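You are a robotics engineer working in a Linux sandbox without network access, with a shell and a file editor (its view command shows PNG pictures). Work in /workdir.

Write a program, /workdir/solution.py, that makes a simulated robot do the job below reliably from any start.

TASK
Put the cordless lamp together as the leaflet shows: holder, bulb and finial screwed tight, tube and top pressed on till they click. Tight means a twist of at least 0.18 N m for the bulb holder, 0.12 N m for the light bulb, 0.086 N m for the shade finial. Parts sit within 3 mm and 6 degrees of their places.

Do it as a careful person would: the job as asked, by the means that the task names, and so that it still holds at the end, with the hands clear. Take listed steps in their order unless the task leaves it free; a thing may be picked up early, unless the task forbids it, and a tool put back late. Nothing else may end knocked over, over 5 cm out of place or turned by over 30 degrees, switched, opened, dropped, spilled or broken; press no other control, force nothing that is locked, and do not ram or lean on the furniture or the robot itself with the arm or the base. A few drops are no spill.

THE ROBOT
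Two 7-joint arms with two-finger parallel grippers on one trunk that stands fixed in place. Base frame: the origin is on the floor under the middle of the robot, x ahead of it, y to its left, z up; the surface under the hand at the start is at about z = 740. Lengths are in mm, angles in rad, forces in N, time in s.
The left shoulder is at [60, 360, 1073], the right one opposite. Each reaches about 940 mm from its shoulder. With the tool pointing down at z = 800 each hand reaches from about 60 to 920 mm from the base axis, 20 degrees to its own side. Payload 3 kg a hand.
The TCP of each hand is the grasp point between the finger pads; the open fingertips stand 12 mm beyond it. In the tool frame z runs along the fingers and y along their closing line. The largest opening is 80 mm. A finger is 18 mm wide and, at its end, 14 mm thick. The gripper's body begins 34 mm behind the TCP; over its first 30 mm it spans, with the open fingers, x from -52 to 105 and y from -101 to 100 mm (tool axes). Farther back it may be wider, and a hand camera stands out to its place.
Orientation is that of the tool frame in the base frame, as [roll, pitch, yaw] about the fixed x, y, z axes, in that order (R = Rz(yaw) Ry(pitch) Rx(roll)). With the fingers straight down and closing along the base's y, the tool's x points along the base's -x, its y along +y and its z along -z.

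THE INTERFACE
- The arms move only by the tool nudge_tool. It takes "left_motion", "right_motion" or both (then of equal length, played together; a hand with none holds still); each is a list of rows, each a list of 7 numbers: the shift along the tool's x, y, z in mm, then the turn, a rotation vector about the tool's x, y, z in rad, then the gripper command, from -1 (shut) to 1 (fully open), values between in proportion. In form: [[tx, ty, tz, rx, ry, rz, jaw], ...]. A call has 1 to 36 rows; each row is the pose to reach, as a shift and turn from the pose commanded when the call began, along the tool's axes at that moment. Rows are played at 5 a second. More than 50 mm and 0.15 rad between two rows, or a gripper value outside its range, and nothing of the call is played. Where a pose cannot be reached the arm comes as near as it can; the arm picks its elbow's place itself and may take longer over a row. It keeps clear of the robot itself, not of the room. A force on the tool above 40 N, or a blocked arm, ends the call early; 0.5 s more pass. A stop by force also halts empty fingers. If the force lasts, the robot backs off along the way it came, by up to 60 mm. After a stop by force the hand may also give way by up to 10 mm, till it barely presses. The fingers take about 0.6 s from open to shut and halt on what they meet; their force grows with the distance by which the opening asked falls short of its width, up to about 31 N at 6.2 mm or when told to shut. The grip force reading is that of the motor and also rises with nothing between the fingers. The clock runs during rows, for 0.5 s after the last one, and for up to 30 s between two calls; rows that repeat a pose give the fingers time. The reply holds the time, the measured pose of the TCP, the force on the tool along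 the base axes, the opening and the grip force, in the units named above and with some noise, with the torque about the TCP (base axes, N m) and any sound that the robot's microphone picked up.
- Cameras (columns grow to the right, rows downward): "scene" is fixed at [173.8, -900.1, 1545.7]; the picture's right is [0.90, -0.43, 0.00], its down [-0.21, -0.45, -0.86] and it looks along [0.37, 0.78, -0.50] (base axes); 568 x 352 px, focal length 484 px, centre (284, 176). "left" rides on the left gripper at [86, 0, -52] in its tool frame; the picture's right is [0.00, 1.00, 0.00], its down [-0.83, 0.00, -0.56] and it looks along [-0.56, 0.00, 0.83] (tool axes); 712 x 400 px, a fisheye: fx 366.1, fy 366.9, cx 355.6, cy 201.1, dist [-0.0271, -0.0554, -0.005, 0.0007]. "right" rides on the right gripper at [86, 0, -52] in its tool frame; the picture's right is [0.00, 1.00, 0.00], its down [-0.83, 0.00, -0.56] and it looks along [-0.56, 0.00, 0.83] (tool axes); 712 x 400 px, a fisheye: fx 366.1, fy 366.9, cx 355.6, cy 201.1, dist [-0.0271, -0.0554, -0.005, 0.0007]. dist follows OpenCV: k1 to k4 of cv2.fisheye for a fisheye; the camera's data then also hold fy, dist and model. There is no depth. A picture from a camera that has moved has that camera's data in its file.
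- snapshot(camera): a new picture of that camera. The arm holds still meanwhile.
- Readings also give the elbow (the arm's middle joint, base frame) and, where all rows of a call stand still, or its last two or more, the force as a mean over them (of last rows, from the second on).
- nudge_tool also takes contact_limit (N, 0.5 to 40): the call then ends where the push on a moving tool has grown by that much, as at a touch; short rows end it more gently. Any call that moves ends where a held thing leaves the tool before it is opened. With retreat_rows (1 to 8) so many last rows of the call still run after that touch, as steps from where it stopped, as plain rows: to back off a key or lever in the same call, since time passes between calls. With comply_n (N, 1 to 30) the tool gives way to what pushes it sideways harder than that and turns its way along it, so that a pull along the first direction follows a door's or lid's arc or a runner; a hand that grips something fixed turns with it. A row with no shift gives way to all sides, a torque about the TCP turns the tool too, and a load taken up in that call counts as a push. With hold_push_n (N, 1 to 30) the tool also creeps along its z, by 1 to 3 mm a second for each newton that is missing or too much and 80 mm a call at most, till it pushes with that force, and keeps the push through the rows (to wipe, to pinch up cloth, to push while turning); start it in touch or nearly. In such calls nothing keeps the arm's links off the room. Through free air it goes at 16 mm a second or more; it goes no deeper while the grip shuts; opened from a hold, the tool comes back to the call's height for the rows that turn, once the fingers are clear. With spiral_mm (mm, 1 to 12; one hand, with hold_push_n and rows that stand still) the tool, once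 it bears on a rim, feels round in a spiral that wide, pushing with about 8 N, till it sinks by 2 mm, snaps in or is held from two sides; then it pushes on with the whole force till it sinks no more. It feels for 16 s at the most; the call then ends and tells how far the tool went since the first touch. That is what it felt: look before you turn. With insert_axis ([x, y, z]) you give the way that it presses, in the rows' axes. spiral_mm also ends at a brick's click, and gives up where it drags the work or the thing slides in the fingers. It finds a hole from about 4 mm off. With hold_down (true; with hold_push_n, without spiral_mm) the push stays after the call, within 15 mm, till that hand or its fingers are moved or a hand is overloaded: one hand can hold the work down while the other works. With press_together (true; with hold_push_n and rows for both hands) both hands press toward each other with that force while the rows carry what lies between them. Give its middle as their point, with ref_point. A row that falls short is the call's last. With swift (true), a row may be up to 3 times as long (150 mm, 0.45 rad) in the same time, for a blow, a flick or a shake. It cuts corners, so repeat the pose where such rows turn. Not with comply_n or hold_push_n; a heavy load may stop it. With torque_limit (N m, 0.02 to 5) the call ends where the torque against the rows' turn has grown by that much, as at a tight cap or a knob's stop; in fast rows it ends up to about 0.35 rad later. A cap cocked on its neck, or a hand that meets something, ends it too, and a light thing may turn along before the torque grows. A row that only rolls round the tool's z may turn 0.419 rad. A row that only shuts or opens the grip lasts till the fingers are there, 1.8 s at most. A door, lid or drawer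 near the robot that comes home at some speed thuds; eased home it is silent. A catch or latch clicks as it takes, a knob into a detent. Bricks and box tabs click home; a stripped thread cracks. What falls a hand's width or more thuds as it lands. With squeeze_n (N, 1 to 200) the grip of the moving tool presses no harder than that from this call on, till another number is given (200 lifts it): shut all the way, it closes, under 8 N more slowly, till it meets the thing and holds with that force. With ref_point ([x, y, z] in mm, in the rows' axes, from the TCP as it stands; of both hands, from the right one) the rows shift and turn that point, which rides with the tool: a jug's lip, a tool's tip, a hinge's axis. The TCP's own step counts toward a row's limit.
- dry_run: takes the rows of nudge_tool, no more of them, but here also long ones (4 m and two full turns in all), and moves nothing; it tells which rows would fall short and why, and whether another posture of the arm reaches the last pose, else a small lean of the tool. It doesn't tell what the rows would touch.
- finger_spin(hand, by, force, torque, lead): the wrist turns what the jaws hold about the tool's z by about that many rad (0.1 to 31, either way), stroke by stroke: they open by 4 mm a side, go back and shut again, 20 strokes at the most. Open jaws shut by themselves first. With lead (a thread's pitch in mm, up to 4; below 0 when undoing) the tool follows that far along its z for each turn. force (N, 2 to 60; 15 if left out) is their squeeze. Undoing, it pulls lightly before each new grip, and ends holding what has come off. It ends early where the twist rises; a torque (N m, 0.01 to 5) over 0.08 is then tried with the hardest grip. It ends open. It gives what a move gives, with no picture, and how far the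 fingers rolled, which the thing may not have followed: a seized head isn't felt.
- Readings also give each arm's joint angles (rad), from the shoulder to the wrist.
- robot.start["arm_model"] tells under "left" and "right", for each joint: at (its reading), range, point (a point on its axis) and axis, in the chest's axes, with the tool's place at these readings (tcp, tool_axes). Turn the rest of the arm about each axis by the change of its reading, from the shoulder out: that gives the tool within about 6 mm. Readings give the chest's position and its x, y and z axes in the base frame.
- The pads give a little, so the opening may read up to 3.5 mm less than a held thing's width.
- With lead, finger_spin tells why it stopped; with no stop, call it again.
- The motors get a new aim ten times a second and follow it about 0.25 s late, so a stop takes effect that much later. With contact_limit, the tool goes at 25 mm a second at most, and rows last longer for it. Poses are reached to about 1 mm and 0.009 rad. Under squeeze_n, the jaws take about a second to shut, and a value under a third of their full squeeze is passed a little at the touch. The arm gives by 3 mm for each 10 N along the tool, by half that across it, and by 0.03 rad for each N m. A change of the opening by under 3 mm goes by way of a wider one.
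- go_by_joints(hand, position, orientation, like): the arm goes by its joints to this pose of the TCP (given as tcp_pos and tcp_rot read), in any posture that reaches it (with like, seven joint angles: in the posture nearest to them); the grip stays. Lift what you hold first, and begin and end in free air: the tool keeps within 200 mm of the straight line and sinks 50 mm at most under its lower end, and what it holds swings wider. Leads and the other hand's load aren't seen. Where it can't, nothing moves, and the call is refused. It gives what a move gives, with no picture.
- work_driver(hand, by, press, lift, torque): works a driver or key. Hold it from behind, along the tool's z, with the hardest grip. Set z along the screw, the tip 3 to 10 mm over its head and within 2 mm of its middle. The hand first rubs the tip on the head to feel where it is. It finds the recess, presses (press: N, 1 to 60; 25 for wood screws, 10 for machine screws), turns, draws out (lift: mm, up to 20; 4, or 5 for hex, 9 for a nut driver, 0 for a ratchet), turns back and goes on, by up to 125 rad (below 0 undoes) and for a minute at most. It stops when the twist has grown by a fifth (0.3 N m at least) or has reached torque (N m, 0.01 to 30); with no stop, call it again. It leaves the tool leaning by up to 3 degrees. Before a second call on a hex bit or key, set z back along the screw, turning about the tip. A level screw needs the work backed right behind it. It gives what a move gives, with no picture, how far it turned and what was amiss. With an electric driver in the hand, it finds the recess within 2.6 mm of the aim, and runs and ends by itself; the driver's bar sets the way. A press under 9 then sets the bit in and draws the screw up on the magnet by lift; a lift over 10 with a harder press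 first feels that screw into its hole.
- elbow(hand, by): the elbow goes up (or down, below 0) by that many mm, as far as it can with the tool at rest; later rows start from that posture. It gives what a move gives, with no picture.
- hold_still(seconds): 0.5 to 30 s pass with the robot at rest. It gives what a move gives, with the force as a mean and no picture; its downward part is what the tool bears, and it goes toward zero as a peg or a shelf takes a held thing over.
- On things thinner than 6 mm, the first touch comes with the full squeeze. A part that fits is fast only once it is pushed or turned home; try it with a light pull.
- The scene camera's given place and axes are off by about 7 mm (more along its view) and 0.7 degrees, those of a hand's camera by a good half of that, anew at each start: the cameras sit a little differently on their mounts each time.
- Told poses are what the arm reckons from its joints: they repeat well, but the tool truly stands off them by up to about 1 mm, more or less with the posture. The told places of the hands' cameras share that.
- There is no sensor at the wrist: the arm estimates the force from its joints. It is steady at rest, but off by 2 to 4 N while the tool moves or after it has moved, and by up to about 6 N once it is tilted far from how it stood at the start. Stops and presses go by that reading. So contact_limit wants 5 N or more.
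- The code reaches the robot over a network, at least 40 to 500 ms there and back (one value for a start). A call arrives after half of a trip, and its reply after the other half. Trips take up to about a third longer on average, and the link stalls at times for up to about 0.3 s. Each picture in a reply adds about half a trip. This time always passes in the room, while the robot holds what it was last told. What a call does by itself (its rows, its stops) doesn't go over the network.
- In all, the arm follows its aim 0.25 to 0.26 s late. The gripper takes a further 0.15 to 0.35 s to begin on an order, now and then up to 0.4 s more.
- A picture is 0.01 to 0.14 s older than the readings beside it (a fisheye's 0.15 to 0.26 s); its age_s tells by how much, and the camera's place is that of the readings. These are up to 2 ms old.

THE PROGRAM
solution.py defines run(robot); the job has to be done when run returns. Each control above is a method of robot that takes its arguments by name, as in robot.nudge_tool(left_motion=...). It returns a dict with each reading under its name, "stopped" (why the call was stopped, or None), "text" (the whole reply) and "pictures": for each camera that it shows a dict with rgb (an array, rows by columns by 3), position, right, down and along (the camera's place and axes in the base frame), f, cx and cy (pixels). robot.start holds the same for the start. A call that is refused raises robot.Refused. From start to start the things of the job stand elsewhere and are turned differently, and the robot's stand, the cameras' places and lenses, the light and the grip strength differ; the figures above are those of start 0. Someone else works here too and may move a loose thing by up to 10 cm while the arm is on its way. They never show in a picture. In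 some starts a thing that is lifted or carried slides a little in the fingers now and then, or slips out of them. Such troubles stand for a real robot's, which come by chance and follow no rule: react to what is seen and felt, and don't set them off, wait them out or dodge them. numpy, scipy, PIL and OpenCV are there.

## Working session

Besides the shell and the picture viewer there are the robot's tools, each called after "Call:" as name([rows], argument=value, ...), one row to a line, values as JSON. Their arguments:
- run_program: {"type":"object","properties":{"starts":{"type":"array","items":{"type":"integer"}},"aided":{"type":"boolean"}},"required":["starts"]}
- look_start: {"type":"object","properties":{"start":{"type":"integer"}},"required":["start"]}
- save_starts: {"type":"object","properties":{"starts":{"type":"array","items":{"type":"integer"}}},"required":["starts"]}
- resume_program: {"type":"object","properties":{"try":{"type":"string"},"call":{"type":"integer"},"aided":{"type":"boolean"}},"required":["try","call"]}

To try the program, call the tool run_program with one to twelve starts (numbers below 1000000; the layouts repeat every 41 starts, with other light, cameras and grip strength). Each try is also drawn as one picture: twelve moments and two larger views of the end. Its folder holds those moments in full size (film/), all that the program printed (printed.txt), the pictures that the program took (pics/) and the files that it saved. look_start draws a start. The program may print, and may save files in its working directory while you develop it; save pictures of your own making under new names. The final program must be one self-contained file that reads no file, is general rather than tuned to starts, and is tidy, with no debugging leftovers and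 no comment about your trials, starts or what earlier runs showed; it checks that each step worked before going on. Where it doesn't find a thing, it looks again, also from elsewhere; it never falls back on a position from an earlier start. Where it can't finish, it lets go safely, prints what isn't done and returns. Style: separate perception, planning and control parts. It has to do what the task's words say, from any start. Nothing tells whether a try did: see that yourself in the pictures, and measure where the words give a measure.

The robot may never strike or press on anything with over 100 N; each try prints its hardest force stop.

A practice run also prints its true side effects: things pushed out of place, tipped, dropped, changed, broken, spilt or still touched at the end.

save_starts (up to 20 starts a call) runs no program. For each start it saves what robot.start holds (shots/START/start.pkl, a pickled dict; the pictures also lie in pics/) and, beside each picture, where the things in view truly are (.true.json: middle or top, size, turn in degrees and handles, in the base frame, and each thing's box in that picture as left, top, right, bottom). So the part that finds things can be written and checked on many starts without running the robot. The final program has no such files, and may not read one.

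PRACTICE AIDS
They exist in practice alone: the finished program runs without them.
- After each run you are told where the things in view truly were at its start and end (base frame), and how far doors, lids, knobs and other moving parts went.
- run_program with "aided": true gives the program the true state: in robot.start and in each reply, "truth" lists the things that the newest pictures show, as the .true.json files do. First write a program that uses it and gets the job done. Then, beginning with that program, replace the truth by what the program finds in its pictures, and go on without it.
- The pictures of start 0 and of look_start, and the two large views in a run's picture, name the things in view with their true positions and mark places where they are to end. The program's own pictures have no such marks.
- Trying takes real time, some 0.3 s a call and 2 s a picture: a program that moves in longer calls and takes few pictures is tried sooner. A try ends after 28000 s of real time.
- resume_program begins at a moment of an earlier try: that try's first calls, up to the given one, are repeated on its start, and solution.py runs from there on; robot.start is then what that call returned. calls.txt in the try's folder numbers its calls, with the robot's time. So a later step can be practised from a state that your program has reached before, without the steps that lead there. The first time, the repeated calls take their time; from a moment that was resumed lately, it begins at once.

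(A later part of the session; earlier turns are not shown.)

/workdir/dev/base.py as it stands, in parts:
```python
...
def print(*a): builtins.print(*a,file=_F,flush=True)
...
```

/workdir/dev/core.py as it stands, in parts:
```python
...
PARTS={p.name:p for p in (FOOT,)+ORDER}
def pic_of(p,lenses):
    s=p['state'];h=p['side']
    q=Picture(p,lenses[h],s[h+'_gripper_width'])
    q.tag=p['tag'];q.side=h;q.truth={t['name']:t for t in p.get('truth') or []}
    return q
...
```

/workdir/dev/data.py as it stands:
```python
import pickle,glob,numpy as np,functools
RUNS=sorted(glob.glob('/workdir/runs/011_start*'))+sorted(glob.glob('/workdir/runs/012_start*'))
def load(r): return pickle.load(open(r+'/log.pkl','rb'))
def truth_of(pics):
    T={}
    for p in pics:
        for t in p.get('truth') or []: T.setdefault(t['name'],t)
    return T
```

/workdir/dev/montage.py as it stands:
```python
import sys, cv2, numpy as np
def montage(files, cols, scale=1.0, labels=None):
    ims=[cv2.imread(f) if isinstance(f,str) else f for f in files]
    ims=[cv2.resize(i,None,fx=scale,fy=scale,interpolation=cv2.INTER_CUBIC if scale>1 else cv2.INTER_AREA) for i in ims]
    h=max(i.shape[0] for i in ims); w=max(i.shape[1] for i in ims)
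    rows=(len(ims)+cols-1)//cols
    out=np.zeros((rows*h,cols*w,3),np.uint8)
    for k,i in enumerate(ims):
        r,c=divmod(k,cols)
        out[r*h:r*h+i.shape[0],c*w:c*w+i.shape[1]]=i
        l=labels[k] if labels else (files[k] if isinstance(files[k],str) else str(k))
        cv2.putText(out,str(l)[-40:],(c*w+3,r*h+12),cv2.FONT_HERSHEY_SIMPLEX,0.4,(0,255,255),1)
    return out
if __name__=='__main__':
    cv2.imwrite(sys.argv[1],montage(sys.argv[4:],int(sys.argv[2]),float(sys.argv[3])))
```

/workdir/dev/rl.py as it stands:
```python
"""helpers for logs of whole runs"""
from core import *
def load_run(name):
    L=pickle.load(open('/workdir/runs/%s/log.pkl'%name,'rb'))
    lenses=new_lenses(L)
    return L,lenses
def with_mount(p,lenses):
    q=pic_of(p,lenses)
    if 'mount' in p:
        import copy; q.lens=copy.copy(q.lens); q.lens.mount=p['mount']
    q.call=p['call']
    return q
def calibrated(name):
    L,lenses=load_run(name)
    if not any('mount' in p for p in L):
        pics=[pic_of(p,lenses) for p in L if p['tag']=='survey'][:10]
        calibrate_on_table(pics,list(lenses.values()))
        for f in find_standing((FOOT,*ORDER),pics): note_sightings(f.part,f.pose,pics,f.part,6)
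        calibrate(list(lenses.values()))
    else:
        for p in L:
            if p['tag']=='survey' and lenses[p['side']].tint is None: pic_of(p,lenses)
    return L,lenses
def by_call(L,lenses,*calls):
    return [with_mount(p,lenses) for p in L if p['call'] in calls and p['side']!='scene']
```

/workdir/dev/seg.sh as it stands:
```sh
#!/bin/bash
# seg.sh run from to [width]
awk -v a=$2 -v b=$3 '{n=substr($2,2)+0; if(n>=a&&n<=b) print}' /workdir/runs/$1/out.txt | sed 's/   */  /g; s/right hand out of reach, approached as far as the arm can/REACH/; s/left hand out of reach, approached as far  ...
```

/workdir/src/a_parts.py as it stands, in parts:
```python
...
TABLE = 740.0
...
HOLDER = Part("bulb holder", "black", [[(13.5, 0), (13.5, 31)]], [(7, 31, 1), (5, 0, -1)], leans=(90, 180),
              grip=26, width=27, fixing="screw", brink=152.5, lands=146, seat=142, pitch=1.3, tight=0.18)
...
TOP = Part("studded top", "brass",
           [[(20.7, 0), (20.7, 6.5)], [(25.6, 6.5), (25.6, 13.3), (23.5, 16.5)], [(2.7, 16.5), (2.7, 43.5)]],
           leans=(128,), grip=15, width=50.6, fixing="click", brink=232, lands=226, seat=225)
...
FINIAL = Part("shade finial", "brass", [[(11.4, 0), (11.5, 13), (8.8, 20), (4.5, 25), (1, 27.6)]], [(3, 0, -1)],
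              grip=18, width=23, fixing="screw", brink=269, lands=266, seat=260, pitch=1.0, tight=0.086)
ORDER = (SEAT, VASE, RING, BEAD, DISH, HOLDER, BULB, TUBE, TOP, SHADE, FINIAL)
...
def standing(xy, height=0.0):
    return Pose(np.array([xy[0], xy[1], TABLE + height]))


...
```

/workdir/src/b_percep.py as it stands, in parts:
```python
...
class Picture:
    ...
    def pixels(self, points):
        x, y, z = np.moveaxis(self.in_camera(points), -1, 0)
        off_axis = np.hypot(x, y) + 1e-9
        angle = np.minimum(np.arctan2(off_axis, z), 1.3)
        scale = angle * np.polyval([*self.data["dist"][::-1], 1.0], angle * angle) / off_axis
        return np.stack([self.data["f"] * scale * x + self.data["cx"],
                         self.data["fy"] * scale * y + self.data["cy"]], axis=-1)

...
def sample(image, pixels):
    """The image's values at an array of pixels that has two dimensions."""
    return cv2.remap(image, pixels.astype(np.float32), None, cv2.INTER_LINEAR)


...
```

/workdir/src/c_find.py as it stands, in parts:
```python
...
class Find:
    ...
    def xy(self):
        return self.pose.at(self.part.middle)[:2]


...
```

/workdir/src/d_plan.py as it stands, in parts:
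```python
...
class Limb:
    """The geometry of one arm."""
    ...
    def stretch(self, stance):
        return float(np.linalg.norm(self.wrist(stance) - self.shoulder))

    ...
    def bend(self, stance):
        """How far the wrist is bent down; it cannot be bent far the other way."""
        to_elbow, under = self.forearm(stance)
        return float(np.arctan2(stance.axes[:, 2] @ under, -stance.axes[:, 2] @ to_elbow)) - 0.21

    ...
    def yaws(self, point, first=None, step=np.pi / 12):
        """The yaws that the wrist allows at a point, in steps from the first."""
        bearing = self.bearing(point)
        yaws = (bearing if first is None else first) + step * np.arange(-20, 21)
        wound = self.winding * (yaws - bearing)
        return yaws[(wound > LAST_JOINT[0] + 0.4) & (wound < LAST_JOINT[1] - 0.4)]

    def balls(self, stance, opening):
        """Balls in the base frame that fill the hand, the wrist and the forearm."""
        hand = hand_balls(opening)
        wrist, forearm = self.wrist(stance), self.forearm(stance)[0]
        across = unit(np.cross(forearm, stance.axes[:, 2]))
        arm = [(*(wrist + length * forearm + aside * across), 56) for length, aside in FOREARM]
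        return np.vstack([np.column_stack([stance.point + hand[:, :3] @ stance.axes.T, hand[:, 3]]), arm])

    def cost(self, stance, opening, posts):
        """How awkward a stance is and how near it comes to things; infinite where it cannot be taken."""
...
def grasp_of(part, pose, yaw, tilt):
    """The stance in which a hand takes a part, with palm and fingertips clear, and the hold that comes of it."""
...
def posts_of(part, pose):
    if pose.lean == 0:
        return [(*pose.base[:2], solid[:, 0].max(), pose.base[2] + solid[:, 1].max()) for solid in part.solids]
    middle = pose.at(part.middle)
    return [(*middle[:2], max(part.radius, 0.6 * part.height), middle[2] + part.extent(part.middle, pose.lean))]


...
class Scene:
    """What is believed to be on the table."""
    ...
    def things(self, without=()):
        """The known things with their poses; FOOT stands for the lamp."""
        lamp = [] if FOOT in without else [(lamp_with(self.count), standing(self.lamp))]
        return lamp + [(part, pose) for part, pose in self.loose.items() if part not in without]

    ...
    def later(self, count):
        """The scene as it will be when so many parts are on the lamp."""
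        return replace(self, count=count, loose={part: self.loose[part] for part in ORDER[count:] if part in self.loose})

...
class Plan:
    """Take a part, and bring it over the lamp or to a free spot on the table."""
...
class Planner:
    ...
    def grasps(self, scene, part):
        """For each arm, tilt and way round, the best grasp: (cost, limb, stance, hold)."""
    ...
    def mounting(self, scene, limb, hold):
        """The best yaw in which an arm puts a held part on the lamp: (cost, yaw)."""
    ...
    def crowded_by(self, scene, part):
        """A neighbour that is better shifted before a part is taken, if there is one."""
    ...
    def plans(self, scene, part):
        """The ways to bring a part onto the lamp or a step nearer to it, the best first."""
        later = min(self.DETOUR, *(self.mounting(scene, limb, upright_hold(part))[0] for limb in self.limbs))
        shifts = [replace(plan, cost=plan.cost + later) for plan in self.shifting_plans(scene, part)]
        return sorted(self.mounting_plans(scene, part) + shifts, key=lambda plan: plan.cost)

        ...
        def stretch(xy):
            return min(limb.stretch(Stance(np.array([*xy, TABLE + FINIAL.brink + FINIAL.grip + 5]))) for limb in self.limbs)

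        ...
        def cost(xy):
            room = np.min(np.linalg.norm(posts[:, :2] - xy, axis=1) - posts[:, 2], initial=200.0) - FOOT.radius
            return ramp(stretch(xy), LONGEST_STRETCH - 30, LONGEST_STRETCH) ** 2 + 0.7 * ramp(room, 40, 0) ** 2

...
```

Call:
resume_program(try="runs/015_start7", call=395)

```text
start 7: the program ran to its end; ended at 716 s after 1 calls; force stops 0; side effects: lamp socket is still touched; picture: runs/018_start7/film.png
truly, at the start (base frame, mm): seat disc middle [740.0, 396.0, 747.0], turned -154.0 degrees; pear vase middle [591.0, 127.0, 769.0], turned 162.0 degrees; spacer ring middle [785.0, 149.0, 745.0], turned 76.0 degrees; round bead middle [609.0, 237.0, 757.0], turned -127.0 degrees; gallery dish middle [505.0, -65.0, 747.0], turned 64.0 degrees; lamp shade middle [676.0, -248.0, 794.0], turned -88.0 degrees; bulb holder middle [497.0, 343.0, 756.0], turned -144.0 degrees; light bulb middle [443.0, -234.0, 770.0], turned -72.0 degrees; opal tube middle [675.0, -387.0, 785.0], turned -154.0 degrees; studded top middle [493.0, -156.0, 762.0], turned 166.0 degrees; shade finial middle [758.0, -109.0, 754.0], turned 1.0 degrees; lamp foot middle [678.0, 0.0, 816.0], turned -90.0 degrees; leaflet middle [923.0, 54.0, 873.0], turned -88.0 degrees; espresso cup middle [660.0, -500.0, 768.0], turned -90.0 degrees
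truly, at the end (base frame, mm): seat disc middle [678.0, 0.0, 768.0], turned 173.0 degrees; pear vase middle [679.0, 0.0, 804.0], turned 135.0 degrees; spacer ring middle [678.0, 1.0, 838.0], turned 46.0 degrees; round bead middle [679.0, 0.0, 861.0], turned -144.0 degrees; gallery dish middle [678.0, 1.0, 885.0], turned 93.0 degrees; lamp shade middle [676.0, -248.0, 794.0], turned -88.0 degrees; bulb holder middle [500.0, 338.0, 756.0], turned 20.0 degrees; light bulb middle [443.0, -234.0, 770.0], turned -72.0 degrees; opal tube middle [675.0, -387.0, 785.0], turned -154.0 degrees; studded top middle [493.0, -156.0, 762.0], turned 166.0 degrees; shade finial middle [500.0, -361.0, 754.0], turned -107.0 degrees; lamp foot middle [678.0, 0.0, 816.0], turned -90.0 degrees; espresso cup middle [660.0, -500.0, 768.0], turned -90.0 degrees; espresso spoon middle [557.0, -587.0, 755.0], turned -90.0 degrees; espresso spoon middle [593.0, -587.0, 755.0], turned -90.0 degrees
```

```bash
cd /workdir && cat runs/018_start7/out.txt | cut -c1-420; ls runs/018_start7/ runs/018_start7/film runs/018_start7/pics
```

```text
 715.4 #0  [2.33, -0.59, -2.39, 2.41, -0.92, 0.62, 0.16] [256.0, 484.0, 1302.9] [500.6, 338.5, 767.0] [3.138, -0.14, 2.571] clock: 715.4
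left_tcp_pos: [500.6, 338.5, 767.0]
left_tcp_rot: [3.138, -0.14, 2.571]
left_force: [-0.9, 0.2, 2.9]
left_torque: [-0.27, 0.18, 0.14]
left_gripper_width: 27.4
left_grasp_force: 32.0
left_joint angles: [2.332, -0.586, -2.388, 2.407, -0.925, 0.616, 0.159]
left_elbow: [256.0, 484.0, 1302.9]
right_tcp_pos: [399.9, -331.8, 1059.7]
right_tcp_rot: [-3.138, -0.005, 3.136]
right_force: [-1.2, -1.7, -1.3]
right_torque: [0.24, -0.04, 0.05]
right_gripper_width: 79.7
right_grasp_force: 0.1
right_joint angles: [0.147, -0.641, -0.054, 2.702, -0.042, 1.087, 0.127]
right_elbow: [-61.0, -382.0, 1375.9]
left joints allow a turn about the tool's z of: [4.014, -2.094]
the left forearm leant on something, up to 39 N
chest position: [-0.3, -1.4, 1073.0]
chest axes: [[1.0, 0.0, 0.0004], [0.0, 1.0, 0.0014], [-0.0004, -0.0014, 1.0]]
hardest press of base, trunk or arm so far: 52 N
stops so far: 2
runs/018_start7/:
calls.txt
film
film.png
log.pkl
out.txt
pics
printed.txt
solution.py

runs/018_start7/film:
00_0s.png
01_26s.png
02_60s.png
03_102s.png
04_133s.png
05_172s.png
06_219s.png
07_286s.png
08_355s.png
09_493s.png
10_611s.png
11_716s.png

runs/018_start7/pics:
443_scene.json
443_scene.png
```

```bash
cd /workdir/dev && dev=1; ./seg.sh 015_start7 178 184 300 2>/dev/null || (cd .. && dev/seg.sh 015_start7 178 184 300); cat > t21.py <<'E'
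from core import *
import time
limbs=[Limb('left',np.array([60,360,1073.])),Limb('right',np.array([60,-360,1073.]))]
PL=Planner(limbs)
def show(p): return '%s %s c%.1f y%d t%d'%(p.hold.part.name.split()[-1],p.limb.side[0],p.cost,np.degrees(p.grasp.yaw),np.degrees(p.grasp.tilt))+('' if p.spot is None else ' ->%s y%d t%d'%(p.spot,np.degrees(p.yaw),np.degrees(p.tilt)))
def gap(sc,p):
    B=p.limb.balls(p.grasp,p.hold.opening); res=[]
    for name,posts in [('clutter',sc.clutter)]+[(a.name,np.array(posts_of(a,b))) for a,b in sc.things((p.hold.part,))]:
        aside=np.hypot(B[:,:1]-posts[:,0],B[:,1:2]-posts[:,1])-posts[:,2]; above=B[:,2:3]-posts[:,3]
        g=(np.hypot(np.maximum(aside,0),np.maximum(above,0))+np.minimum(np.maximum(aside,above),0)).min(1)-B[:,3]
        res.append((g.min(),name,g.argmin()))
    g=min(res); return ' gap%d(%s,%d)'%(g[0],g[1].split()[-1],g[2]) if g[0]<10 else ''
S=pickle.load(open('scenes015.pkl','rb'))
def scene(s):
    lamp,loose,cl=S[s]; return Scene(lamp.copy(),0,{PARTS[n]:standing(b) for n,b in loose.items()},cl)
if __name__=='__main__':
    sc=scene(7).later(5)
    for p in PL.plans(sc,HOLDER)[:8]: print(show(p))
    for g in PL.grasps(sc,HOLDER): print(round(g[0],1),g[1].side,np.degrees([g[2].yaw,g[2].tilt]),PL.mounting(sc,g[1],g[3]))
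E
python3 t21.py
```

```text
 347.8 #179  . l 17  [619.2 -22.7 937.2] F [-0.1, 0.8, 0.5] w 80.0 0.0  ['hardest press of base, trunk or arm so far: 42 N']
 347.8 #180  = find_lamp 5 [2] [678.6  0.7] -> [678.5  0.9] TRUTH [678.0, 0.0] z[740.0, 892.0] tilt0
 347.8 #180  = inspect_lamp  -> [2] TRUTH [678.0, 0.0] z[740.0, 892.0] tilt0
 347.8 #180  = height_on_lamp gallery dish [678.6  0.7] [2] -> 138.34 TRUTH [678.0, 1.0] z[878.0, 892.0] tilt0
 347.8 #180  = height_of  -> 138.34 TRUTH [678.0, 1.0] z[878.0, 892.0] tilt0
 347.8 #180  = install  -> True TRUTH [678.0, 1.0] z[878.0, 892.0] tilt0
 347.8 #180  > install bulb holder
 347.8 #181  .dry every row is in reach
 347.8 #181  > carry_out plan(bulb holder left c4.0 <[497.5 343.4 767.1] y-17 t8> -> [500. 340.] y-33 t8)
 347.8 #181  > take plan(bulb holder left c4.0 <[497.5 343.4 767.1] y-17 t8> -> [500. 340.] y-33 t8)
 352.9 #182  . l 13  [497.7 343.9 871.7] F [-0.9, 0.9, 0.1] w 80.0 0.0  ['hardest press of base, trunk or arm so far: 42 N']
 352.9 #182  > sighted left bulb holder <[497.5 343.4 740. ] lean 0 head 0> 12
 352.9 #183  = sighted  -> <[496.9 343.2 740. ] lean 0 head 0> TRUTH [497.0, 343.0] z[740.0, 772.0] tilt0
 354.9 #184  . l 3  [496.4 342.9 800.4] F [-1.1, 0.1, -0.3] w 80.0 0.0  ['hardest press of base, trunk or arm so far: 42 N']
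 354.9 #184  > sighted left bulb holder <[496.9 343.2 740. ] lean 0 head 0> 5
holder l c4.0 y-17 t8 ->[500. 340.] y-32 t8
holder l c4.1 y-17 t8 ->[500. 340.] y-2 t8
holder l c4.2 y-17 t8 ->[500. 340.] y-62 t8
holder l c4.5 y-2 t16 ->[500. 340.] y-2 t16
holder l c4.5 y-2 t16 ->[500. 340.] y-32 t16
holder l c4.6 y-2 t16 ->[500. 340.] y27 t16
holder l c4.7 y-2 t16 ->[500. 340.] y-62 t16
holder l c4.8 y-17 t8 ->[500. 340.] y-92 t8
0.5 left [-17.17   8.  ] (inf, 0.0)
0.7 left [-2.17 16.  ] (inf, 0.0)
1.2 left [-2.17 23.  ] (inf, 0.0)
1.3 left [87.83 -8.  ] (inf, 0.0)
1.5 right [ 58.12 -23.  ] (inf, 0.0)
1.5 right [ 58.12 -16.  ] (inf, 0.0)
1.6 left [ 87.83 -16.  ] (inf, 0.0)
1.9 left [-2.17 30.  ] (inf, 0.0)
1.9 left [ 87.83 -23.  ] (inf, 0.0)
2.1 right [ 88.12 -30.  ] (inf, 0.0)
2.4 left [ 87.83 -30.  ] (inf, 0.0)
3.3 right [193.12  23.  ] (inf, 0.0)
3.3 right [193.12  16.  ] (inf, 0.0)
3.7 right [193.12  30.  ] (inf, 0.0)
```

```bash
cd /workdir/dev && cat > t22.py <<'E'
from t21 import *
sc=scene(7).later(5)
pose=sc.loose[HOLDER]; posts=sc.posts(pose.base,without=(HOLDER,))
l=limbs[0]
for yaw in l.yaws(pose.base)[::3]:
    st,h=grasp_of(HOLDER,pose,yaw,0.0)
    B=l.balls(st,h.opening)
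    print(round(np.degrees(yaw)),st.point,l.cost(st,h.opening,posts),l.stretch(st),l.bend(st),(B[2:,2]-B[2:,3]-TABLE).min(),gap(sc,Plan(0,l,st,h,None,0,0)))
E
python3 t22.py
```

```text
-182 [497.52 343.39 766.  ] inf 363.8497835963353 0.19282273028733907 27.0  gap-9(clutter,58)
-137 [497.52 343.39 766.  ] inf 363.8497835963353 0.19282273028733907 27.0  gap-9(clutter,58)
-92 [497.52 343.39 766.  ] inf 363.8497835963353 0.19282273028733907 27.0  gap-9(clutter,58)
-47 [497.52 343.39 766.  ] inf 363.8497835963353 0.19282273028733907 27.0  gap-9(clutter,58)
-2 [497.52 343.39 766.  ] inf 363.8497835963353 0.19282273028733907 27.0  gap-9(clutter,58)
43 [497.52 343.39 766.  ] inf 363.8497835963353 0.19282273028733907 27.0  gap-9(clutter,58)
88 [497.52 343.39 766.  ] inf 363.8497835963353 0.19282273028733907 27.0  gap-9(clutter,58)
```

```bash
cd /workdir/dev && cat > t23.py <<'E'
from t21 import *
ims=[]
for s in range(12):
    sc=scene(s); k=0.33
    im=np.full((int(950*k),int(1650*k),3),255,np.uint8)
    P=lambda xy:(int((880-xy[1])*k),int((1130-xy[0])*k))
    for x,y,r,t in sc.clutter:
        h=t-TABLE; col=(0,0,0) if h>=590 else (0,0,255) if h>=190 else (0,140,255) if h>=90 else (0,180,0)
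        cv2.circle(im,P((x,y)),1,col,-1)
    for a,b in sc.things(): cv2.circle(im,P(b.base),int(a.radius*k),(255,0,0),1)
    for h in ((400,331),(370,-480)): cv2.drawMarker(im,P(h),(255,0,255),cv2.MARKER_CROSS,8)
    cv2.putText(im,str(s),(4,16),0,0.6,(0,0,0),2); cv2.rectangle(im,(0,0),(im.shape[1]-1,im.shape[0]-1),(128,128,128))
    ims.append(im)
cv2.imwrite('/workdir/dev/clut.png',np.vstack([np.hstack(ims[i:i+3]) for i in range(0,12,3)]))
E
python3 t23.py
```

```text
(no output)
```

View /workdir/dev/clut.png

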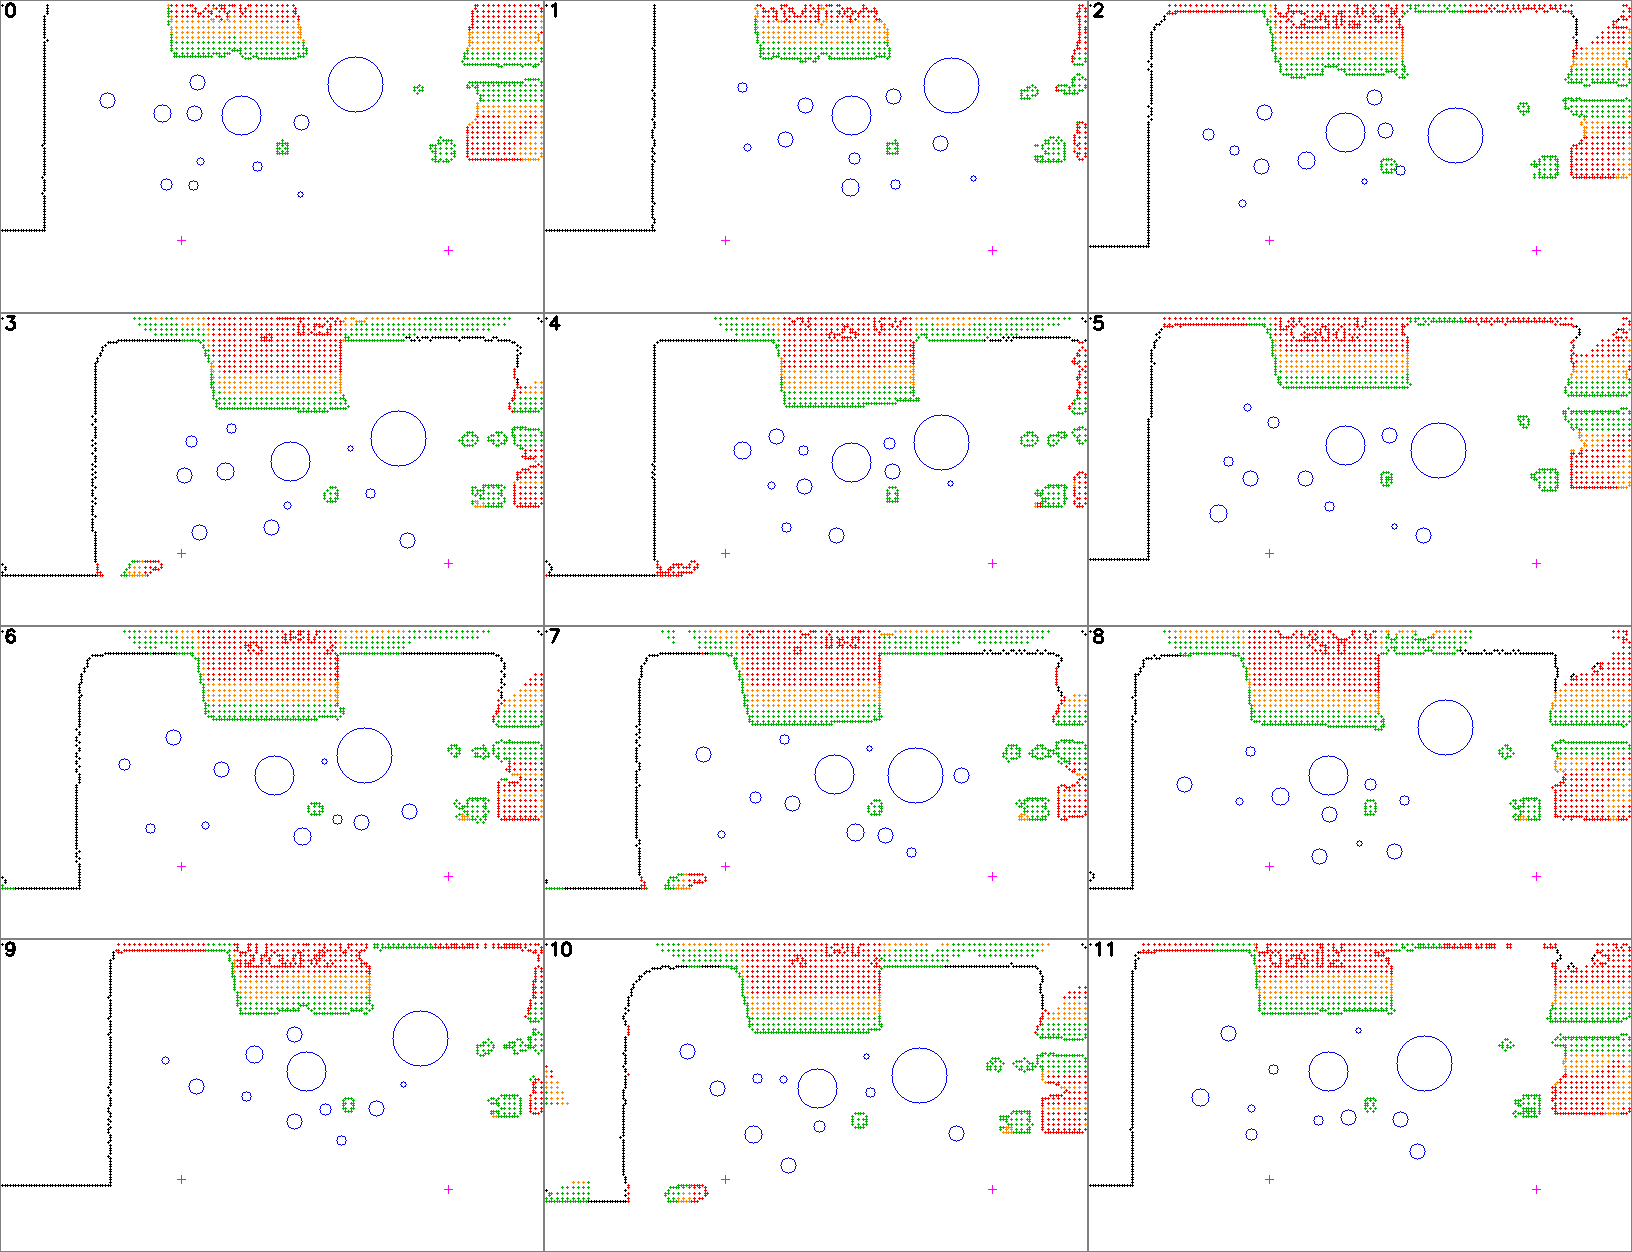

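```bash
cd /workdir/dev && cat > t24.py <<'E'
from rl import *
ims=[]
for s in (7,4):
    L,lenses=load_run('015_start%d'%s)
    pics=[pic_of(p,lenses) for p in L if p['tag']=='survey'][:10]
    for q in pics:
        pt=np.array([[[370,y,TABLE] for y in (400,440,480,520,560)]],float); px=q.pixels(pt)
        us=sample(q.usable,px)[0]
        if us.any():
            print(s,q.side,q.tcp.round(),us,sample(q.colour,px)[0].round(2).tolist())
            im=np.ascontiguousarray((255*(q.data['rgb'][...,::-1]/255.)**0.7).astype('u1'))
            for p in px[0]: cv2.circle(im,tuple(p.astype(int)),4,(255,0,255),1)
            ims.append(im)
while len(ims)%2: ims.append(ims[0]*0)
cv2.imwrite('clut2.png',np.vstack([np.hstack(ims[i:i+2]) for i in range(0,len(ims),2)]))
E
python3 t24.py
```

```text
7 left [ 400.  300. 1060.] [1 1 1 1 1] [[-0.7699999809265137, 0.2199999988079071, -0.15000000596046448], [-0.5600000023841858, 0.14000000059604645, -0.07999999821186066], [-0.4699999988079071, 0.09000000357627869, -0.07000000029802322], [-0.3199999928474426, 0.05000000074505806, -0.05000000074505806], [-0.3700000047683716, 0.05000000074505806, -0.05000000074505806]]
7 left [ 640.  130. 1060.] [1 1 1 1 1] [[-0.33000001311302185, 0.07000000029802322, -0.05999999865889549], [-0.3199999928474426, 0.07000000029802322, -0.05999999865889549], [-0.2800000011920929, 0.05000000074505806, -0.05999999865889549], [-0.20999999344348907, 0.029999999329447746, -0.03999999910593033], [-0.25999999046325684, 0.03999999910593033, -0.03999999910593033]]
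4 left [ 400.  300. 1060.] [1 1 1 1 1] [[-0.6100000143051147, 0.14000000059604645, -0.10000000149011612], [-0.6600000262260437, 0.14000000059604645, -0.12999999523162842], [-0.5400000214576721, 0.07999999821186066, -0.09000000357627869], [-0.5400000214576721, 0.07999999821186066, -0.09000000357627869], [-0.49000000953674316, 0.15000000596046448, -0.2199999988079071]]
4 left [ 640.  131. 1060.] [1 1 1 1 1] [[-0.28999999165534973, 0.05000000074505806, -0.07000000029802322], [-0.38999998569488525, 0.07000000029802322, -0.10000000149011612], [-0.3499999940395355, 0.05000000074505806, -0.07999999821186066], [-0.3700000047683716, 0.05000000074505806, -0.07999999821186066], [-0.7099999785423279, 0.17000000178813934, -0.1899999976158142]]
4 left [ 520.  150. 1060.] [0 0 0 1 0] [[0.0, 0.0, 0.0], [0.0, 0.0, 0.0], [0.0, 0.0, 0.0], [-0.28999999165534973, -0.0, -0.05999999865889549], [-0.47999998927116394, 0.14000000059604645, -0.2199999988079071]]
```

View /workdir/dev/clut2.png

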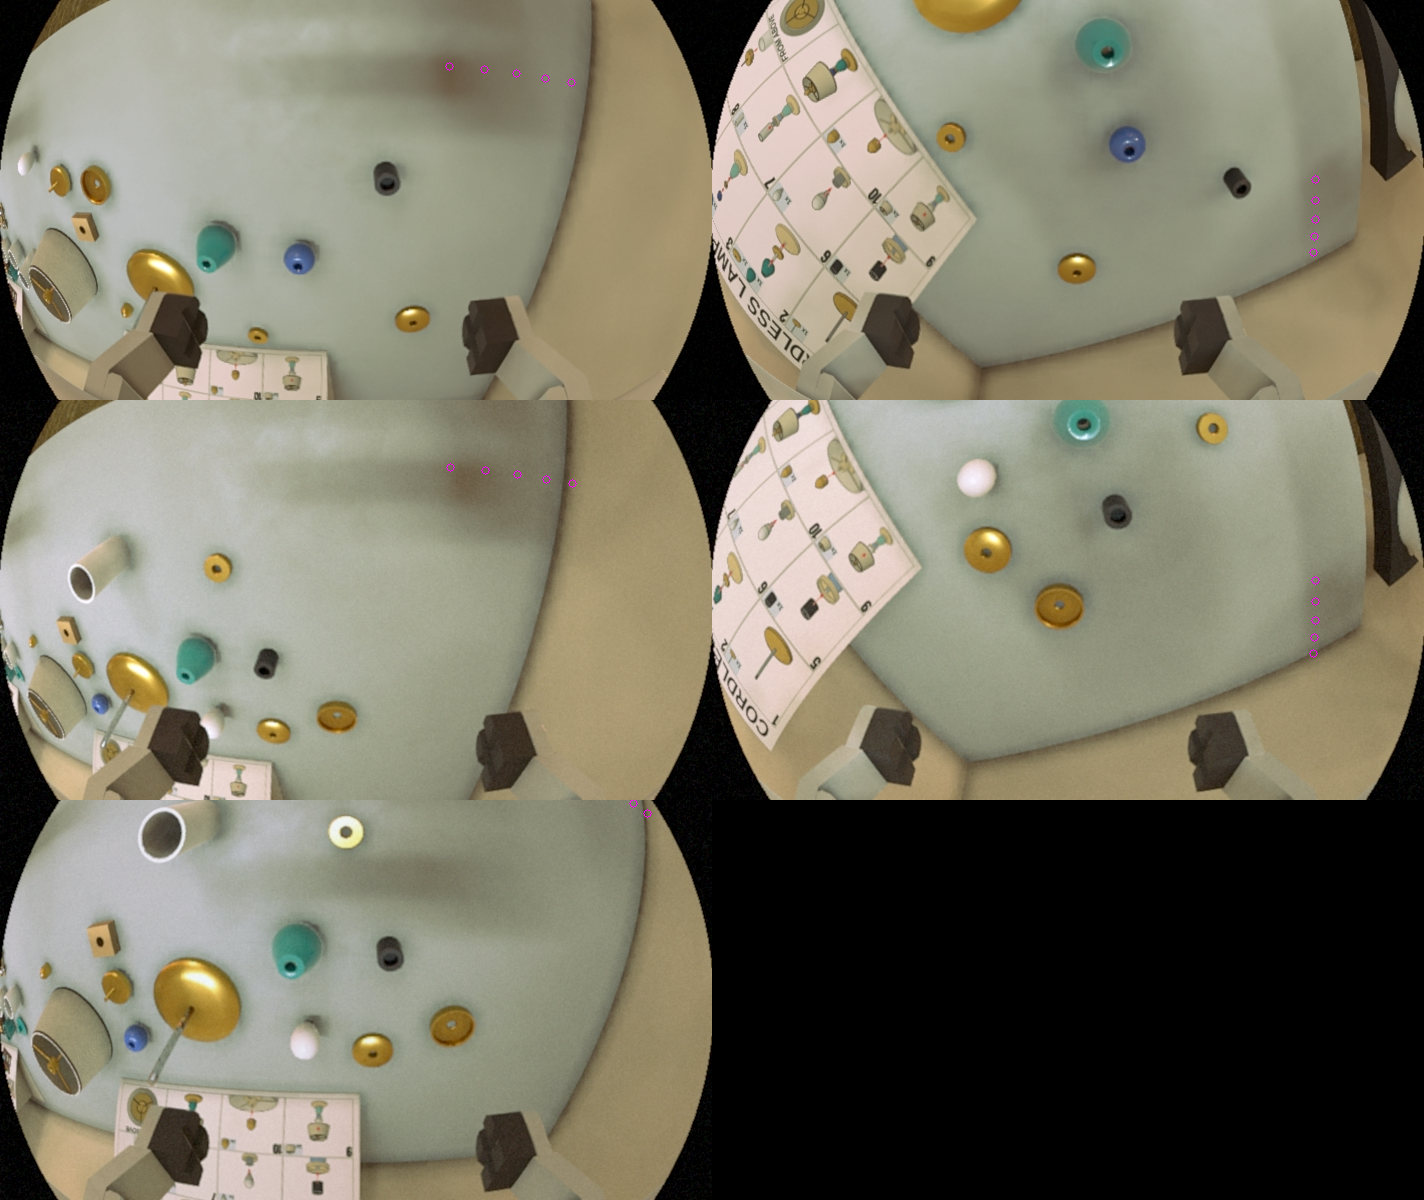

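```bash
cd /workdir/dev && cat > t22.py <<'E'
from t21 import *
for s,part in ((2,TOP),(11,FINIAL)):
    sc=scene(s); print(s,sc.lamp,{p.name:q.base[:2].round().tolist() for p,q in sc.loose.items()})
    for c in range(ORDER.index(part)+1):
        l=sc.later(c); g=PL.grasps(l,part)
        nb=PL.crowded_by(l,part)
        print(c,[ '%.1f %s y%d t%d%s'%(x[0],x[1].side,np.degrees(x[2].yaw),np.degrees(x[2].tilt),gap(l,Plan(0,x[1],x[2],x[3],None,0,0))) for x in g[:2]],nb and nb.name)
E
python3 t22.py; cd ..; python3 dev/brief.py 015_start2; python3 dev/brief.py 015_start11 | cut -c1-400 | head
```

```text
2 [728.14  99.12] {'shade finial': [581.0, 41.0], 'bulb holder': [514.0, 411.0], 'round bead': [723.0, 516.0], 'seat disc': [627.0, 353.0], 'light bulb': [614.0, -68.0], 'spacer ring': [675.0, 435.0], 'studded top': [835.0, 13.0], 'pear vase': [789.0, 346.0], 'opal tube': [735.0, -20.0], 'gallery dish': [643.0, 219.0], 'lamp shade': [721.0, -235.0]}
0 ['28.0 right y190 t29 gap-5(tube,56)'] opal tube
1 ['29.9 right y190 t29 gap-5(tube,56)'] opal tube
2 ['35.5 right y190 t29 gap-5(tube,56)'] opal tube
3 ['35.5 right y190 t29 gap-5(tube,56)'] opal tube
4 ['35.5 right y190 t29 gap-5(tube,56)'] opal tube
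5 ['37.0 right y175 t29 gap-4(tube,53)'] opal tube
6 ['37.0 right y175 t29 gap-4(tube,53)'] opal tube
7 ['37.6 right y175 t29 gap-4(tube,53)'] opal tube
8 ['21.3 right y175 t29 gap0(lamp,57)'] None
11 [728.61 150.7 ] {'gallery dish': [649.0, 540.0], 'shade finial': [852.0, 60.0], 'studded top': [590.0, 90.0], 'spacer ring': [580.0, 183.0], 'light bulb': [734.0, 318.0], 'round bead': [539.0, 384.0], 'bulb holder': [617.0, 383.0], 'seat disc': [583.0, -66.0], 'lamp shade': [752.0, -140.0], 'pear vase': [844.0, 455.0], 'opal tube': [487.0, -120.0]}
0 ['9.9 left y-155 t29 gap4(lamp,6)'] None
1 ['9.9 left y-155 t29 gap4(lamp,6)'] None
2 ['9.9 left y-155 t29 gap4(lamp,6)'] None
3 ['9.9 left y-155 t29 gap4(lamp,6)'] None
4 ['9.9 left y-155 t29 gap4(lamp,6)'] None
5 ['12.0 left y-155 t29 gap2(lamp,58)'] None
6 [] None
7 [] None
8 [] None
9 [] None
10 [] None
== 015_start2
    disc(l c0.0) [search#41]
   !! #53 ! install Slipped the seat disc has slipped out
    disc(l c0.1) vase(l c0.0) ring(l c0.3) [search#101]
   !! #107 ! install Setback the spacer ring was not where it had been
    ring(l c0.1) bead(l c0.0) dish(l c0.0) holder(l c0.1) bulb(l c3.7) tube(l c1.9) top(r c25.9 t30 shift) [search#272]
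   !! #280 ! install Setback the studded top could not be gripped
    top(r c26.5 t30 shift) [search#295]
   !! #303 ! install Setback the studded top could not be gripped
    top(r c26.5 t30 shift) [search#318]
   !! #326 ! install Setback the studded top could not be gripped
    top(r c26.5 t30 shift) [search#342]
   !! #350 ! install Setback the studded top could not be gripped
    top(r c26.6 t30 shift) [search#367]
   !! #375 ! install Setback the studded top could not be gripped
    top(r c26.7 t30 shift) [search#392]
   !! #400 ! install Setback the studded top could not be gripped
    top(r c26.5 t30 shift) [search#417]
   !! #425 ! install Setback the studded top could not be gripped
    top(r c26.5 t30 shift) [search#442]
   !! #450 ! install Setback the studded top could not be gripped
    top(r c26.5 t30 shift) [search#467]
   !! #475 ! install Setback the studded top could not be gripped
    top(r c26.5 t30 shift) [search#490]
   !! #498 ! install Setback the studded top could not be gripped
    top(r c26.5 t30 shift) [search#515]
   !! #523 ! install Setback the studded top could not be gripped
    top(r c26.6 t30 shift) [search#540]
   !! #548 ! install Setback the studded top could not be gripped
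    top(r c26.6 t30 shift) [search#563]
   !! #571 ! install Setback the studded top could not be gripped
    top(r c26.6 t30 shift) [search#584]
   !! #592 ! install Setback the studded top could not be gripped
    | end 1295.1 s
== 015_start11
    disc(l c1.3) vase(l c0.7 t-8) ring(l c0.3) bead(l c0.3) dish(l c0.0) holder(l c0.0) bulb(l c0.0) tube(l c0.0) [spiral#225] top(l c2.2) shade(r c2.7 t-23) [search#290]
   !! #297 ! install Setback no arm can take the shade finial
    [search#297]
   !! #303 ! install Setback no arm can take the shade finial
    [search#303]
   !! #309 ! install Setback no arm can take the shade finial
    [search#309]
   !! #315 ! install Setback no arm can take the shade finial
    [search#315]
```

```bash
cd /workdir/dev && cat data.py | head -40; ls ../shots; cat > t25.py <<'E'
from core import *
import json
LAY={}
for d in sorted(glob.glob('/workdir/shots/*'),key=lambda d:int(d.split('/')[-1])):
    T={}
    for f in glob.glob(d+'/pics/*.true.json'):
        j=json.load(open(f)); j=j if isinstance(j,list) else j.get('things',j)
        for t in j: T[t['name']]=t
    LAY[int(d.split('/')[-1])]=T
print({k:len([n for n in v if n in PARTS]) for k,v in LAY.items()})
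E
python3 t25.py
```

```text
import pickle,glob,numpy as np,functools
RUNS=sorted(glob.glob('/workdir/runs/011_start*'))+sorted(glob.glob('/workdir/runs/012_start*'))
def load(r): return pickle.load(open(r+'/log.pkl','rb'))
def truth_of(pics):
    T={}
    for p in pics:
        for t in p.get('truth') or []: T.setdefault(t['name'],t)
    return T
0
1
10
11
12
13
14
15
16
17
18
19
2
3
4
5
6
7
8
9
{0: 12, 1: 12, 2: 11, 3: 12, 4: 12, 5: 11, 6: 12, 7: 12, 8: 12, 9: 12, 10: 12, 11: 12, 12: 12, 13: 12, 14: 12, 15: 12, 16: 12, 17: 12, 18: 12, 19: 12}
```

```bash
cd /workdir && grep -n "dry" runs/015_start11/out.txt | cut -c1-330 | head -14; grep -c "dry" runs/015_start*/out.txt;  grep "dry" runs/015_start*/out.txt | grep -v "every row is" | cut -c1-60 | awk -F: '{print $1}' | uniq -c; dev/seg.sh 015_start2 262 275 200
```

```text
19:  53.0 #24    .dry every row is in reach
62: 112.9 #53    .dry every row is in reach
100: 160.6 #77    .dry every row is in reach
135: 202.6 #98    .dry every row is in reach
170: 245.2 #119    .dry left hand would fall short: row 3, 4, 5, 6, 7 (row 3: the arm is stretched; short by 17.0 mm and 0.279 rad; another posture of the arm reaches the last pose)
171: 245.2 #120    .dry left hand would fall short: row 3, 4, 7 (row 3: the arm is stretched; short by 17.0 mm and 0.279 rad; another posture of the arm reaches the last pose)
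172: 245.2 #121    .dry left hand would fall short: row 3, 4, 5, 6, 7 (row 3: the arm is stretched; short by 17.0 mm and 0.279 rad; another posture of the arm reaches the last pose)
173: 245.2 #122    .dry left hand would fall short: row 3, 4, 5, 6, 7 (row 3: the arm is stretched; short by 17.0 mm and 0.279 rad; another posture of the arm reaches the last pose)
174: 245.2 #123    .dry every row is in reach
214: 292.7 #149    .dry left hand would fall short: row 3, 4, 5, 6, 7 (row 3: the arm is stretched; short by 17.0 mm and 0.279 rad; another posture of the arm reaches the last pose)
215: 292.7 #150    .dry left hand would fall short: row 3, 4, 5, 6, 7 (row 3: the arm is stretched; short by 17.0 mm and 0.279 rad; another posture of the arm reaches the last pose)
216: 292.7 #151    .dry left hand would fall short: row 3, 4, 5, 6, 7 (row 3: the arm is stretched; short by 17.0 mm and 0.279 rad; another posture of the arm reaches the last pose)
217: 292.7 #152    .dry left hand would fall short: row 3, 4, 5, 6, 7 (row 3: the arm is stretched; short by 17.0 mm and 0.279 rad; another posture of the arm reaches the last pose)
218: 292.7 #153    .dry every row is in reach
runs/015_start0/out.txt:15
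runs/015_start1/out.txt:15
runs/015_start10/out.txt:13
runs/015_start11/out.txt:18
runs/015_start2/out.txt:24
runs/015_start3/out.txt:13
runs/015_start4/out.txt:14
runs/015_start5/out.txt:50
runs/015_start6/out.txt:12
runs/015_start7/out.txt:20
runs/015_start8/out.txt:11
runs/015_start9/out.txt:13
      8 runs/015_start11/out.txt
      2 runs/015_start3/out.txt
     27 runs/015_start5/out.txt
 632.1 #262  = sighted  -> <[834.3  11.6 740. ] lean 0 head 0> TRUTH [835.0, 14.0] z[740.0, 784.0] tilt0
 633.8 #263  . r 2  [835.2  9.2 805.6] F [8.7, -2.2, 2.8] w 74.9 0.0  
 635.1 #264  . r 2  [835.9  10.  805.3] F [8.4, -2.4, 2.4] w 74.9 0.0  
 636.3 #265  . r 2  [835.1  10.5 805.5] F [8.5, -2.2, 4.6] w 74.9 0.0  
 637.6 #266  . r 8 {'contact_limit': 8.0} [835.6  9.5 804. ] F [4.0, -2.1, 0.9] w 74.9 0.0 STOP: 2 (right hand):  changed by as muc 
 639.0 #267  . r 8 {'contact_limit': 8.0} [835.9  9.6 801.2] F [3.4, -1.4, -0.3] w 74.9 0.0 STOP: 3 (right hand):  changed by as muc 
 640.5 #268  . r 8 {'contact_limit': 8.0} [835.6  10.4 798.6] F [1.3, -0.4, 0.7] w 74.9 0.0 STOP: 3 (right hand):  changed by as muc 
 642.0 #269  . r 7 {'contact_limit': 8.0} [836.8  10.6 796.4] F [3.2, -2.7, 0.6] w 74.9 0.0 STOP: 3 (right hand):  changed by as muc 
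 643.3 #270  . r 7 {'contact_limit': 8.0} [836.8  10.4 796.8] F [2.6, -3.3, 1.8] w 74.9 0.0 STOP: 2 (right hand):  changed by as muc 
 646.1 #271  . r 10  [ 832.4  15.5 1007.6] F [1.7, -0.5, -0.7] w 74.9 0.2  ['heard: pop']
 647.6 #272  . r 1  [ 832.3  15.8 1007.6] F [0.6, -0.2, -0.8] w 80.1 0.0  
 647.6 #272  > search studded top [834.3  11.6]
 652.6 #273  . r 21  [ 472.  -272.4 1051.7] F [0.6, -0.7, -1.2] w 80.1 0.1  
 654.6 #274  . r 6  [ 399.6 -330.9 1060.6] F [-0.9, -0.7, -0.8] w 80.1 0.1  
 658.3 #275  . l 14  [ 794.  82.3 1015.8] F [-0.2, 0.3, -0.3] w 80.1 0.1  
```

```bash
cd /workdir/dev && cat >> t25.py <<'E'
rel={}
gaps=[]
for k,T in LAY.items():
    f=np.array(T['lamp foot']['centre'][:2])
    P={n:np.array(t['centre'][:2]) for n,t in T.items() if n in PARTS}
    for n,p in P.items(): rel.setdefault(n,[]).append(p-f)
    g=sorted((np.linalg.norm(P[a]-P[b])-PARTS[a].radius-PARTS[b].radius,np.linalg.norm(P[a]-P[b]),a.split()[-1],b.split()[-1]) for a,b in itertools.combinations(P,2))
    far=max((min(np.linalg.norm(p-s) for s in ([60,360],[60,-360])),n.split()[-1],p.tolist()) for n,p in P.items())
    print(k,f,[(int(a),int(b),c,d) for a,b,c,d in g[:2]],'far',int(far[0]),far[1:], 'leaf',T.get('leaflet',{}).get('centre'))
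for n,v in rel.items():
    v=np.array(v); print(n,v.min(0),v.max(0),np.linalg.norm(v,axis=1).min().round(),np.linalg.norm(v,axis=1).max().round(), (v[:,1]>0).sum())
im=np.full((600,1000,3),255,np.uint8)
for i,(n,v) in enumerate(rel.items()):
    for p in v: cv2.putText(im,n.split()[-1][:2],(int(500-p[1])-8,int(250-p[0])+4),0,0.45,[int(c) for c in np.random.RandomState(i).randint(0,200,3)],1)
cv2.imwrite('lay.png',im)
pickle.dump(LAY,open('layouts.pkl','wb'))
E
python3 t25.py
```

```text
{0: 12, 1: 12, 2: 11, 3: 12, 4: 12, 5: 11, 6: 12, 7: 12, 8: 12, 9: 12, 10: 12, 11: 12, 12: 12, 13: 12, 14: 12, 15: 12, 16: 12, 17: 12, 18: 12, 19: 12}
0 [778. 150.] [(42, 94, 'vase', 'tube'), (43, 97, 'dish', 'tube')] far 830 ('shade', [874.0, -197.0]) leaf None
1 [778. -50.] [(41, 90, 'bead', 'dish'), (47, 128, 'bead', 'foot')] far 810 ('shade', [870.0, -355.0]) leaf NoneTraceback (most recent call last):
  File "/workdir/dev/t25.py", line 14, in <module>
    f=np.array(T['lamp foot']['centre'][:2])
               ~^^^^^^^^^^^^^
KeyError: 'lamp foot'
```

View /workdir/dev/lay.png

```text
The path /workdir/dev/lay.png does not exist. Please provide a valid path.
```

```bash
cd /workdir/dev && sed -i "s/    f=np.array(T\['lamp foot'\]\['centre'\]\[:2\])/    T.setdefault('lamp foot',{'centre':[728.,100.]}); f=np.array(T['lamp foot']['centre'][:2])/" t25.py && python3 t25.py
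```

```text
{0: 12, 1: 12, 2: 11, 3: 12, 4: 12, 5: 11, 6: 12, 7: 12, 8: 12, 9: 12, 10: 12, 11: 12, 12: 12, 13: 12, 14: 12, 15: 12, 16: 12, 17: 12, 18: 12, 19: 12}
0 [778. 150.] [(42, 94, 'vase', 'tube'), (43, 97, 'dish', 'tube')] far 830 ('shade', [874.0, -197.0]) leaf None
1 [778. -50.] [(41, 90, 'bead', 'dish'), (47, 128, 'bead', 'foot')] far 810 ('shade', [870.0, -355.0]) leaf None
2 [728. 100.] [(33, 119, 'tube', 'foot'), (50, 137, 'top', 'foot')] far 848 ('top', [835.0, 14.0]) leaf None
3 [678.   0.] [(45, 83, 'holder', 'tube'), (52, 149, 'shade', 'finial')] far 740 ('ring', [778.0, 178.0]) leaf None
4 [678. -50.] [(28, 124, 'shade', 'finial'), (37, 83, 'bead', 'top')] far 718 ('disc', [755.0, 177.0]) leaf None
5 [728. 100.] [(41, 84, 'vase', 'ring'), (43, 154, 'shade', 'top')] far 785 ('holder', [845.0, 396.0]) leaf None
6 [678.  50.] [(25, 122, 'shade', 'finial'), (29, 72, 'bulb', 'top')] far 733 ('vase', [793.0, 353.0]) leaf [937.0, 50.0, 873.0]
7 [678.   0.] [(29, 139, 'shade', 'tube'), (37, 91, 'dish', 'top')] far 755 ('ring', [785.0, 149.0]) leaf [923.0, 54.0, 873.0]
8 [678. 150.] [(32, 118, 'tube', 'foot'), (50, 131, 'bead', 'foot')] far 779 ('shade', [824.0, -205.0]) leaf None
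9 [728. -50.] [(32, 118, 'tube', 'foot'), (47, 128, 'bead', 'foot')] far 854 ('tube', [840.0, -12.0]) leaf None
10 [678.  50.] [(32, 107, 'holder', 'foot'), (34, 115, 'bead', 'foot')] far 760 ('finial', [773.0, -96.0]) leaf [937.0, 50.0, 873.0]
11 [728. 150.] [(44, 78, 'bead', 'holder'), (50, 92, 'ring', 'top')] far 846 ('finial', [851.0, 58.0]) leaf None
12 [728. 100.] [(34, 76, 'bulb', 'tube'), (36, 78, 'dish', 'holder')] far 874 ('shade', [927.0, -242.0]) leaf [987.0, 100.0, 873.0]
13 [678. -50.] [(38, 82, 'disc', 'bulb'), (40, 126, 'tube', 'foot')] far 784 ('ring', [841.0, 282.0]) leaf [937.0, -50.0, 873.0]
14 [678. 150.] [(33, 73, 'disc', 'holder'), (42, 79, 'ring', 'bead')] far 694 ('bulb', [662.0, 14.0]) leaf None
15 [678.  50.] [(42, 79, 'top', 'finial'), (46, 132, 'tube', 'foot')] far 771 ('dish', [831.0, 332.0]) leaf [937.0, 50.0, 873.0]
16 [678.   0.] [(55, 165, 'shade', 'tube'), (57, 108, 'tube', 'top')] far 780 ('holder', [839.0, 312.0]) leaf [881.0, 54.0, 873.0]
17 [728. 100.] [(38, 79, 'vase', 'holder'), (41, 93, 'vase', 'tube')] far 750 ('vase', [810.0, 337.0]) leaf None
18 [678.  50.] [(23, 61, 'holder', 'tube'), (30, 85, 'disc', 'dish')] far 722 ('bead', [734.0, -99.0]) leaf [937.0, 50.0, 873.0]
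19 [728. -50.] [(39, 81, 'dish', 'holder'), (41, 85, 'disc', 'ring')] far 851 ('finial', [836.0, 10.0]) leaf None
seat disc [-247. -216.] [111. 404.] 138.0 410.0 16
pear vase [-124.  127.] [115. 435.] 137.0 436.0 20
spacer ring [-211.   32.] [163. 374.] 143.0 407.0 20
round bead [-206. -149.] [ 84. 451.] 115.0 452.0 13
gallery dish [-217.  -86.] [153. 405.] 143.0 433.0 18
lamp shade [ -40. -355.] [ 199. -248.] 248.0 396.0 0
bulb holder [-214.    8.] [161. 428.] 107.0 429.0 20
light bulb [-235. -241.] [113. 167.] 124.0 332.0 5
opal tube [-272. -412.] [112. 169.] 118.0 426.0 9
studded top [-261. -422.] [107. -30.] 128.0 444.0 0
shade finial [-289. -372.] [123.  60.] 124.0 417.0 1
lamp foot [0. 0.] [0. 0.] 0.0 0.0 0
```

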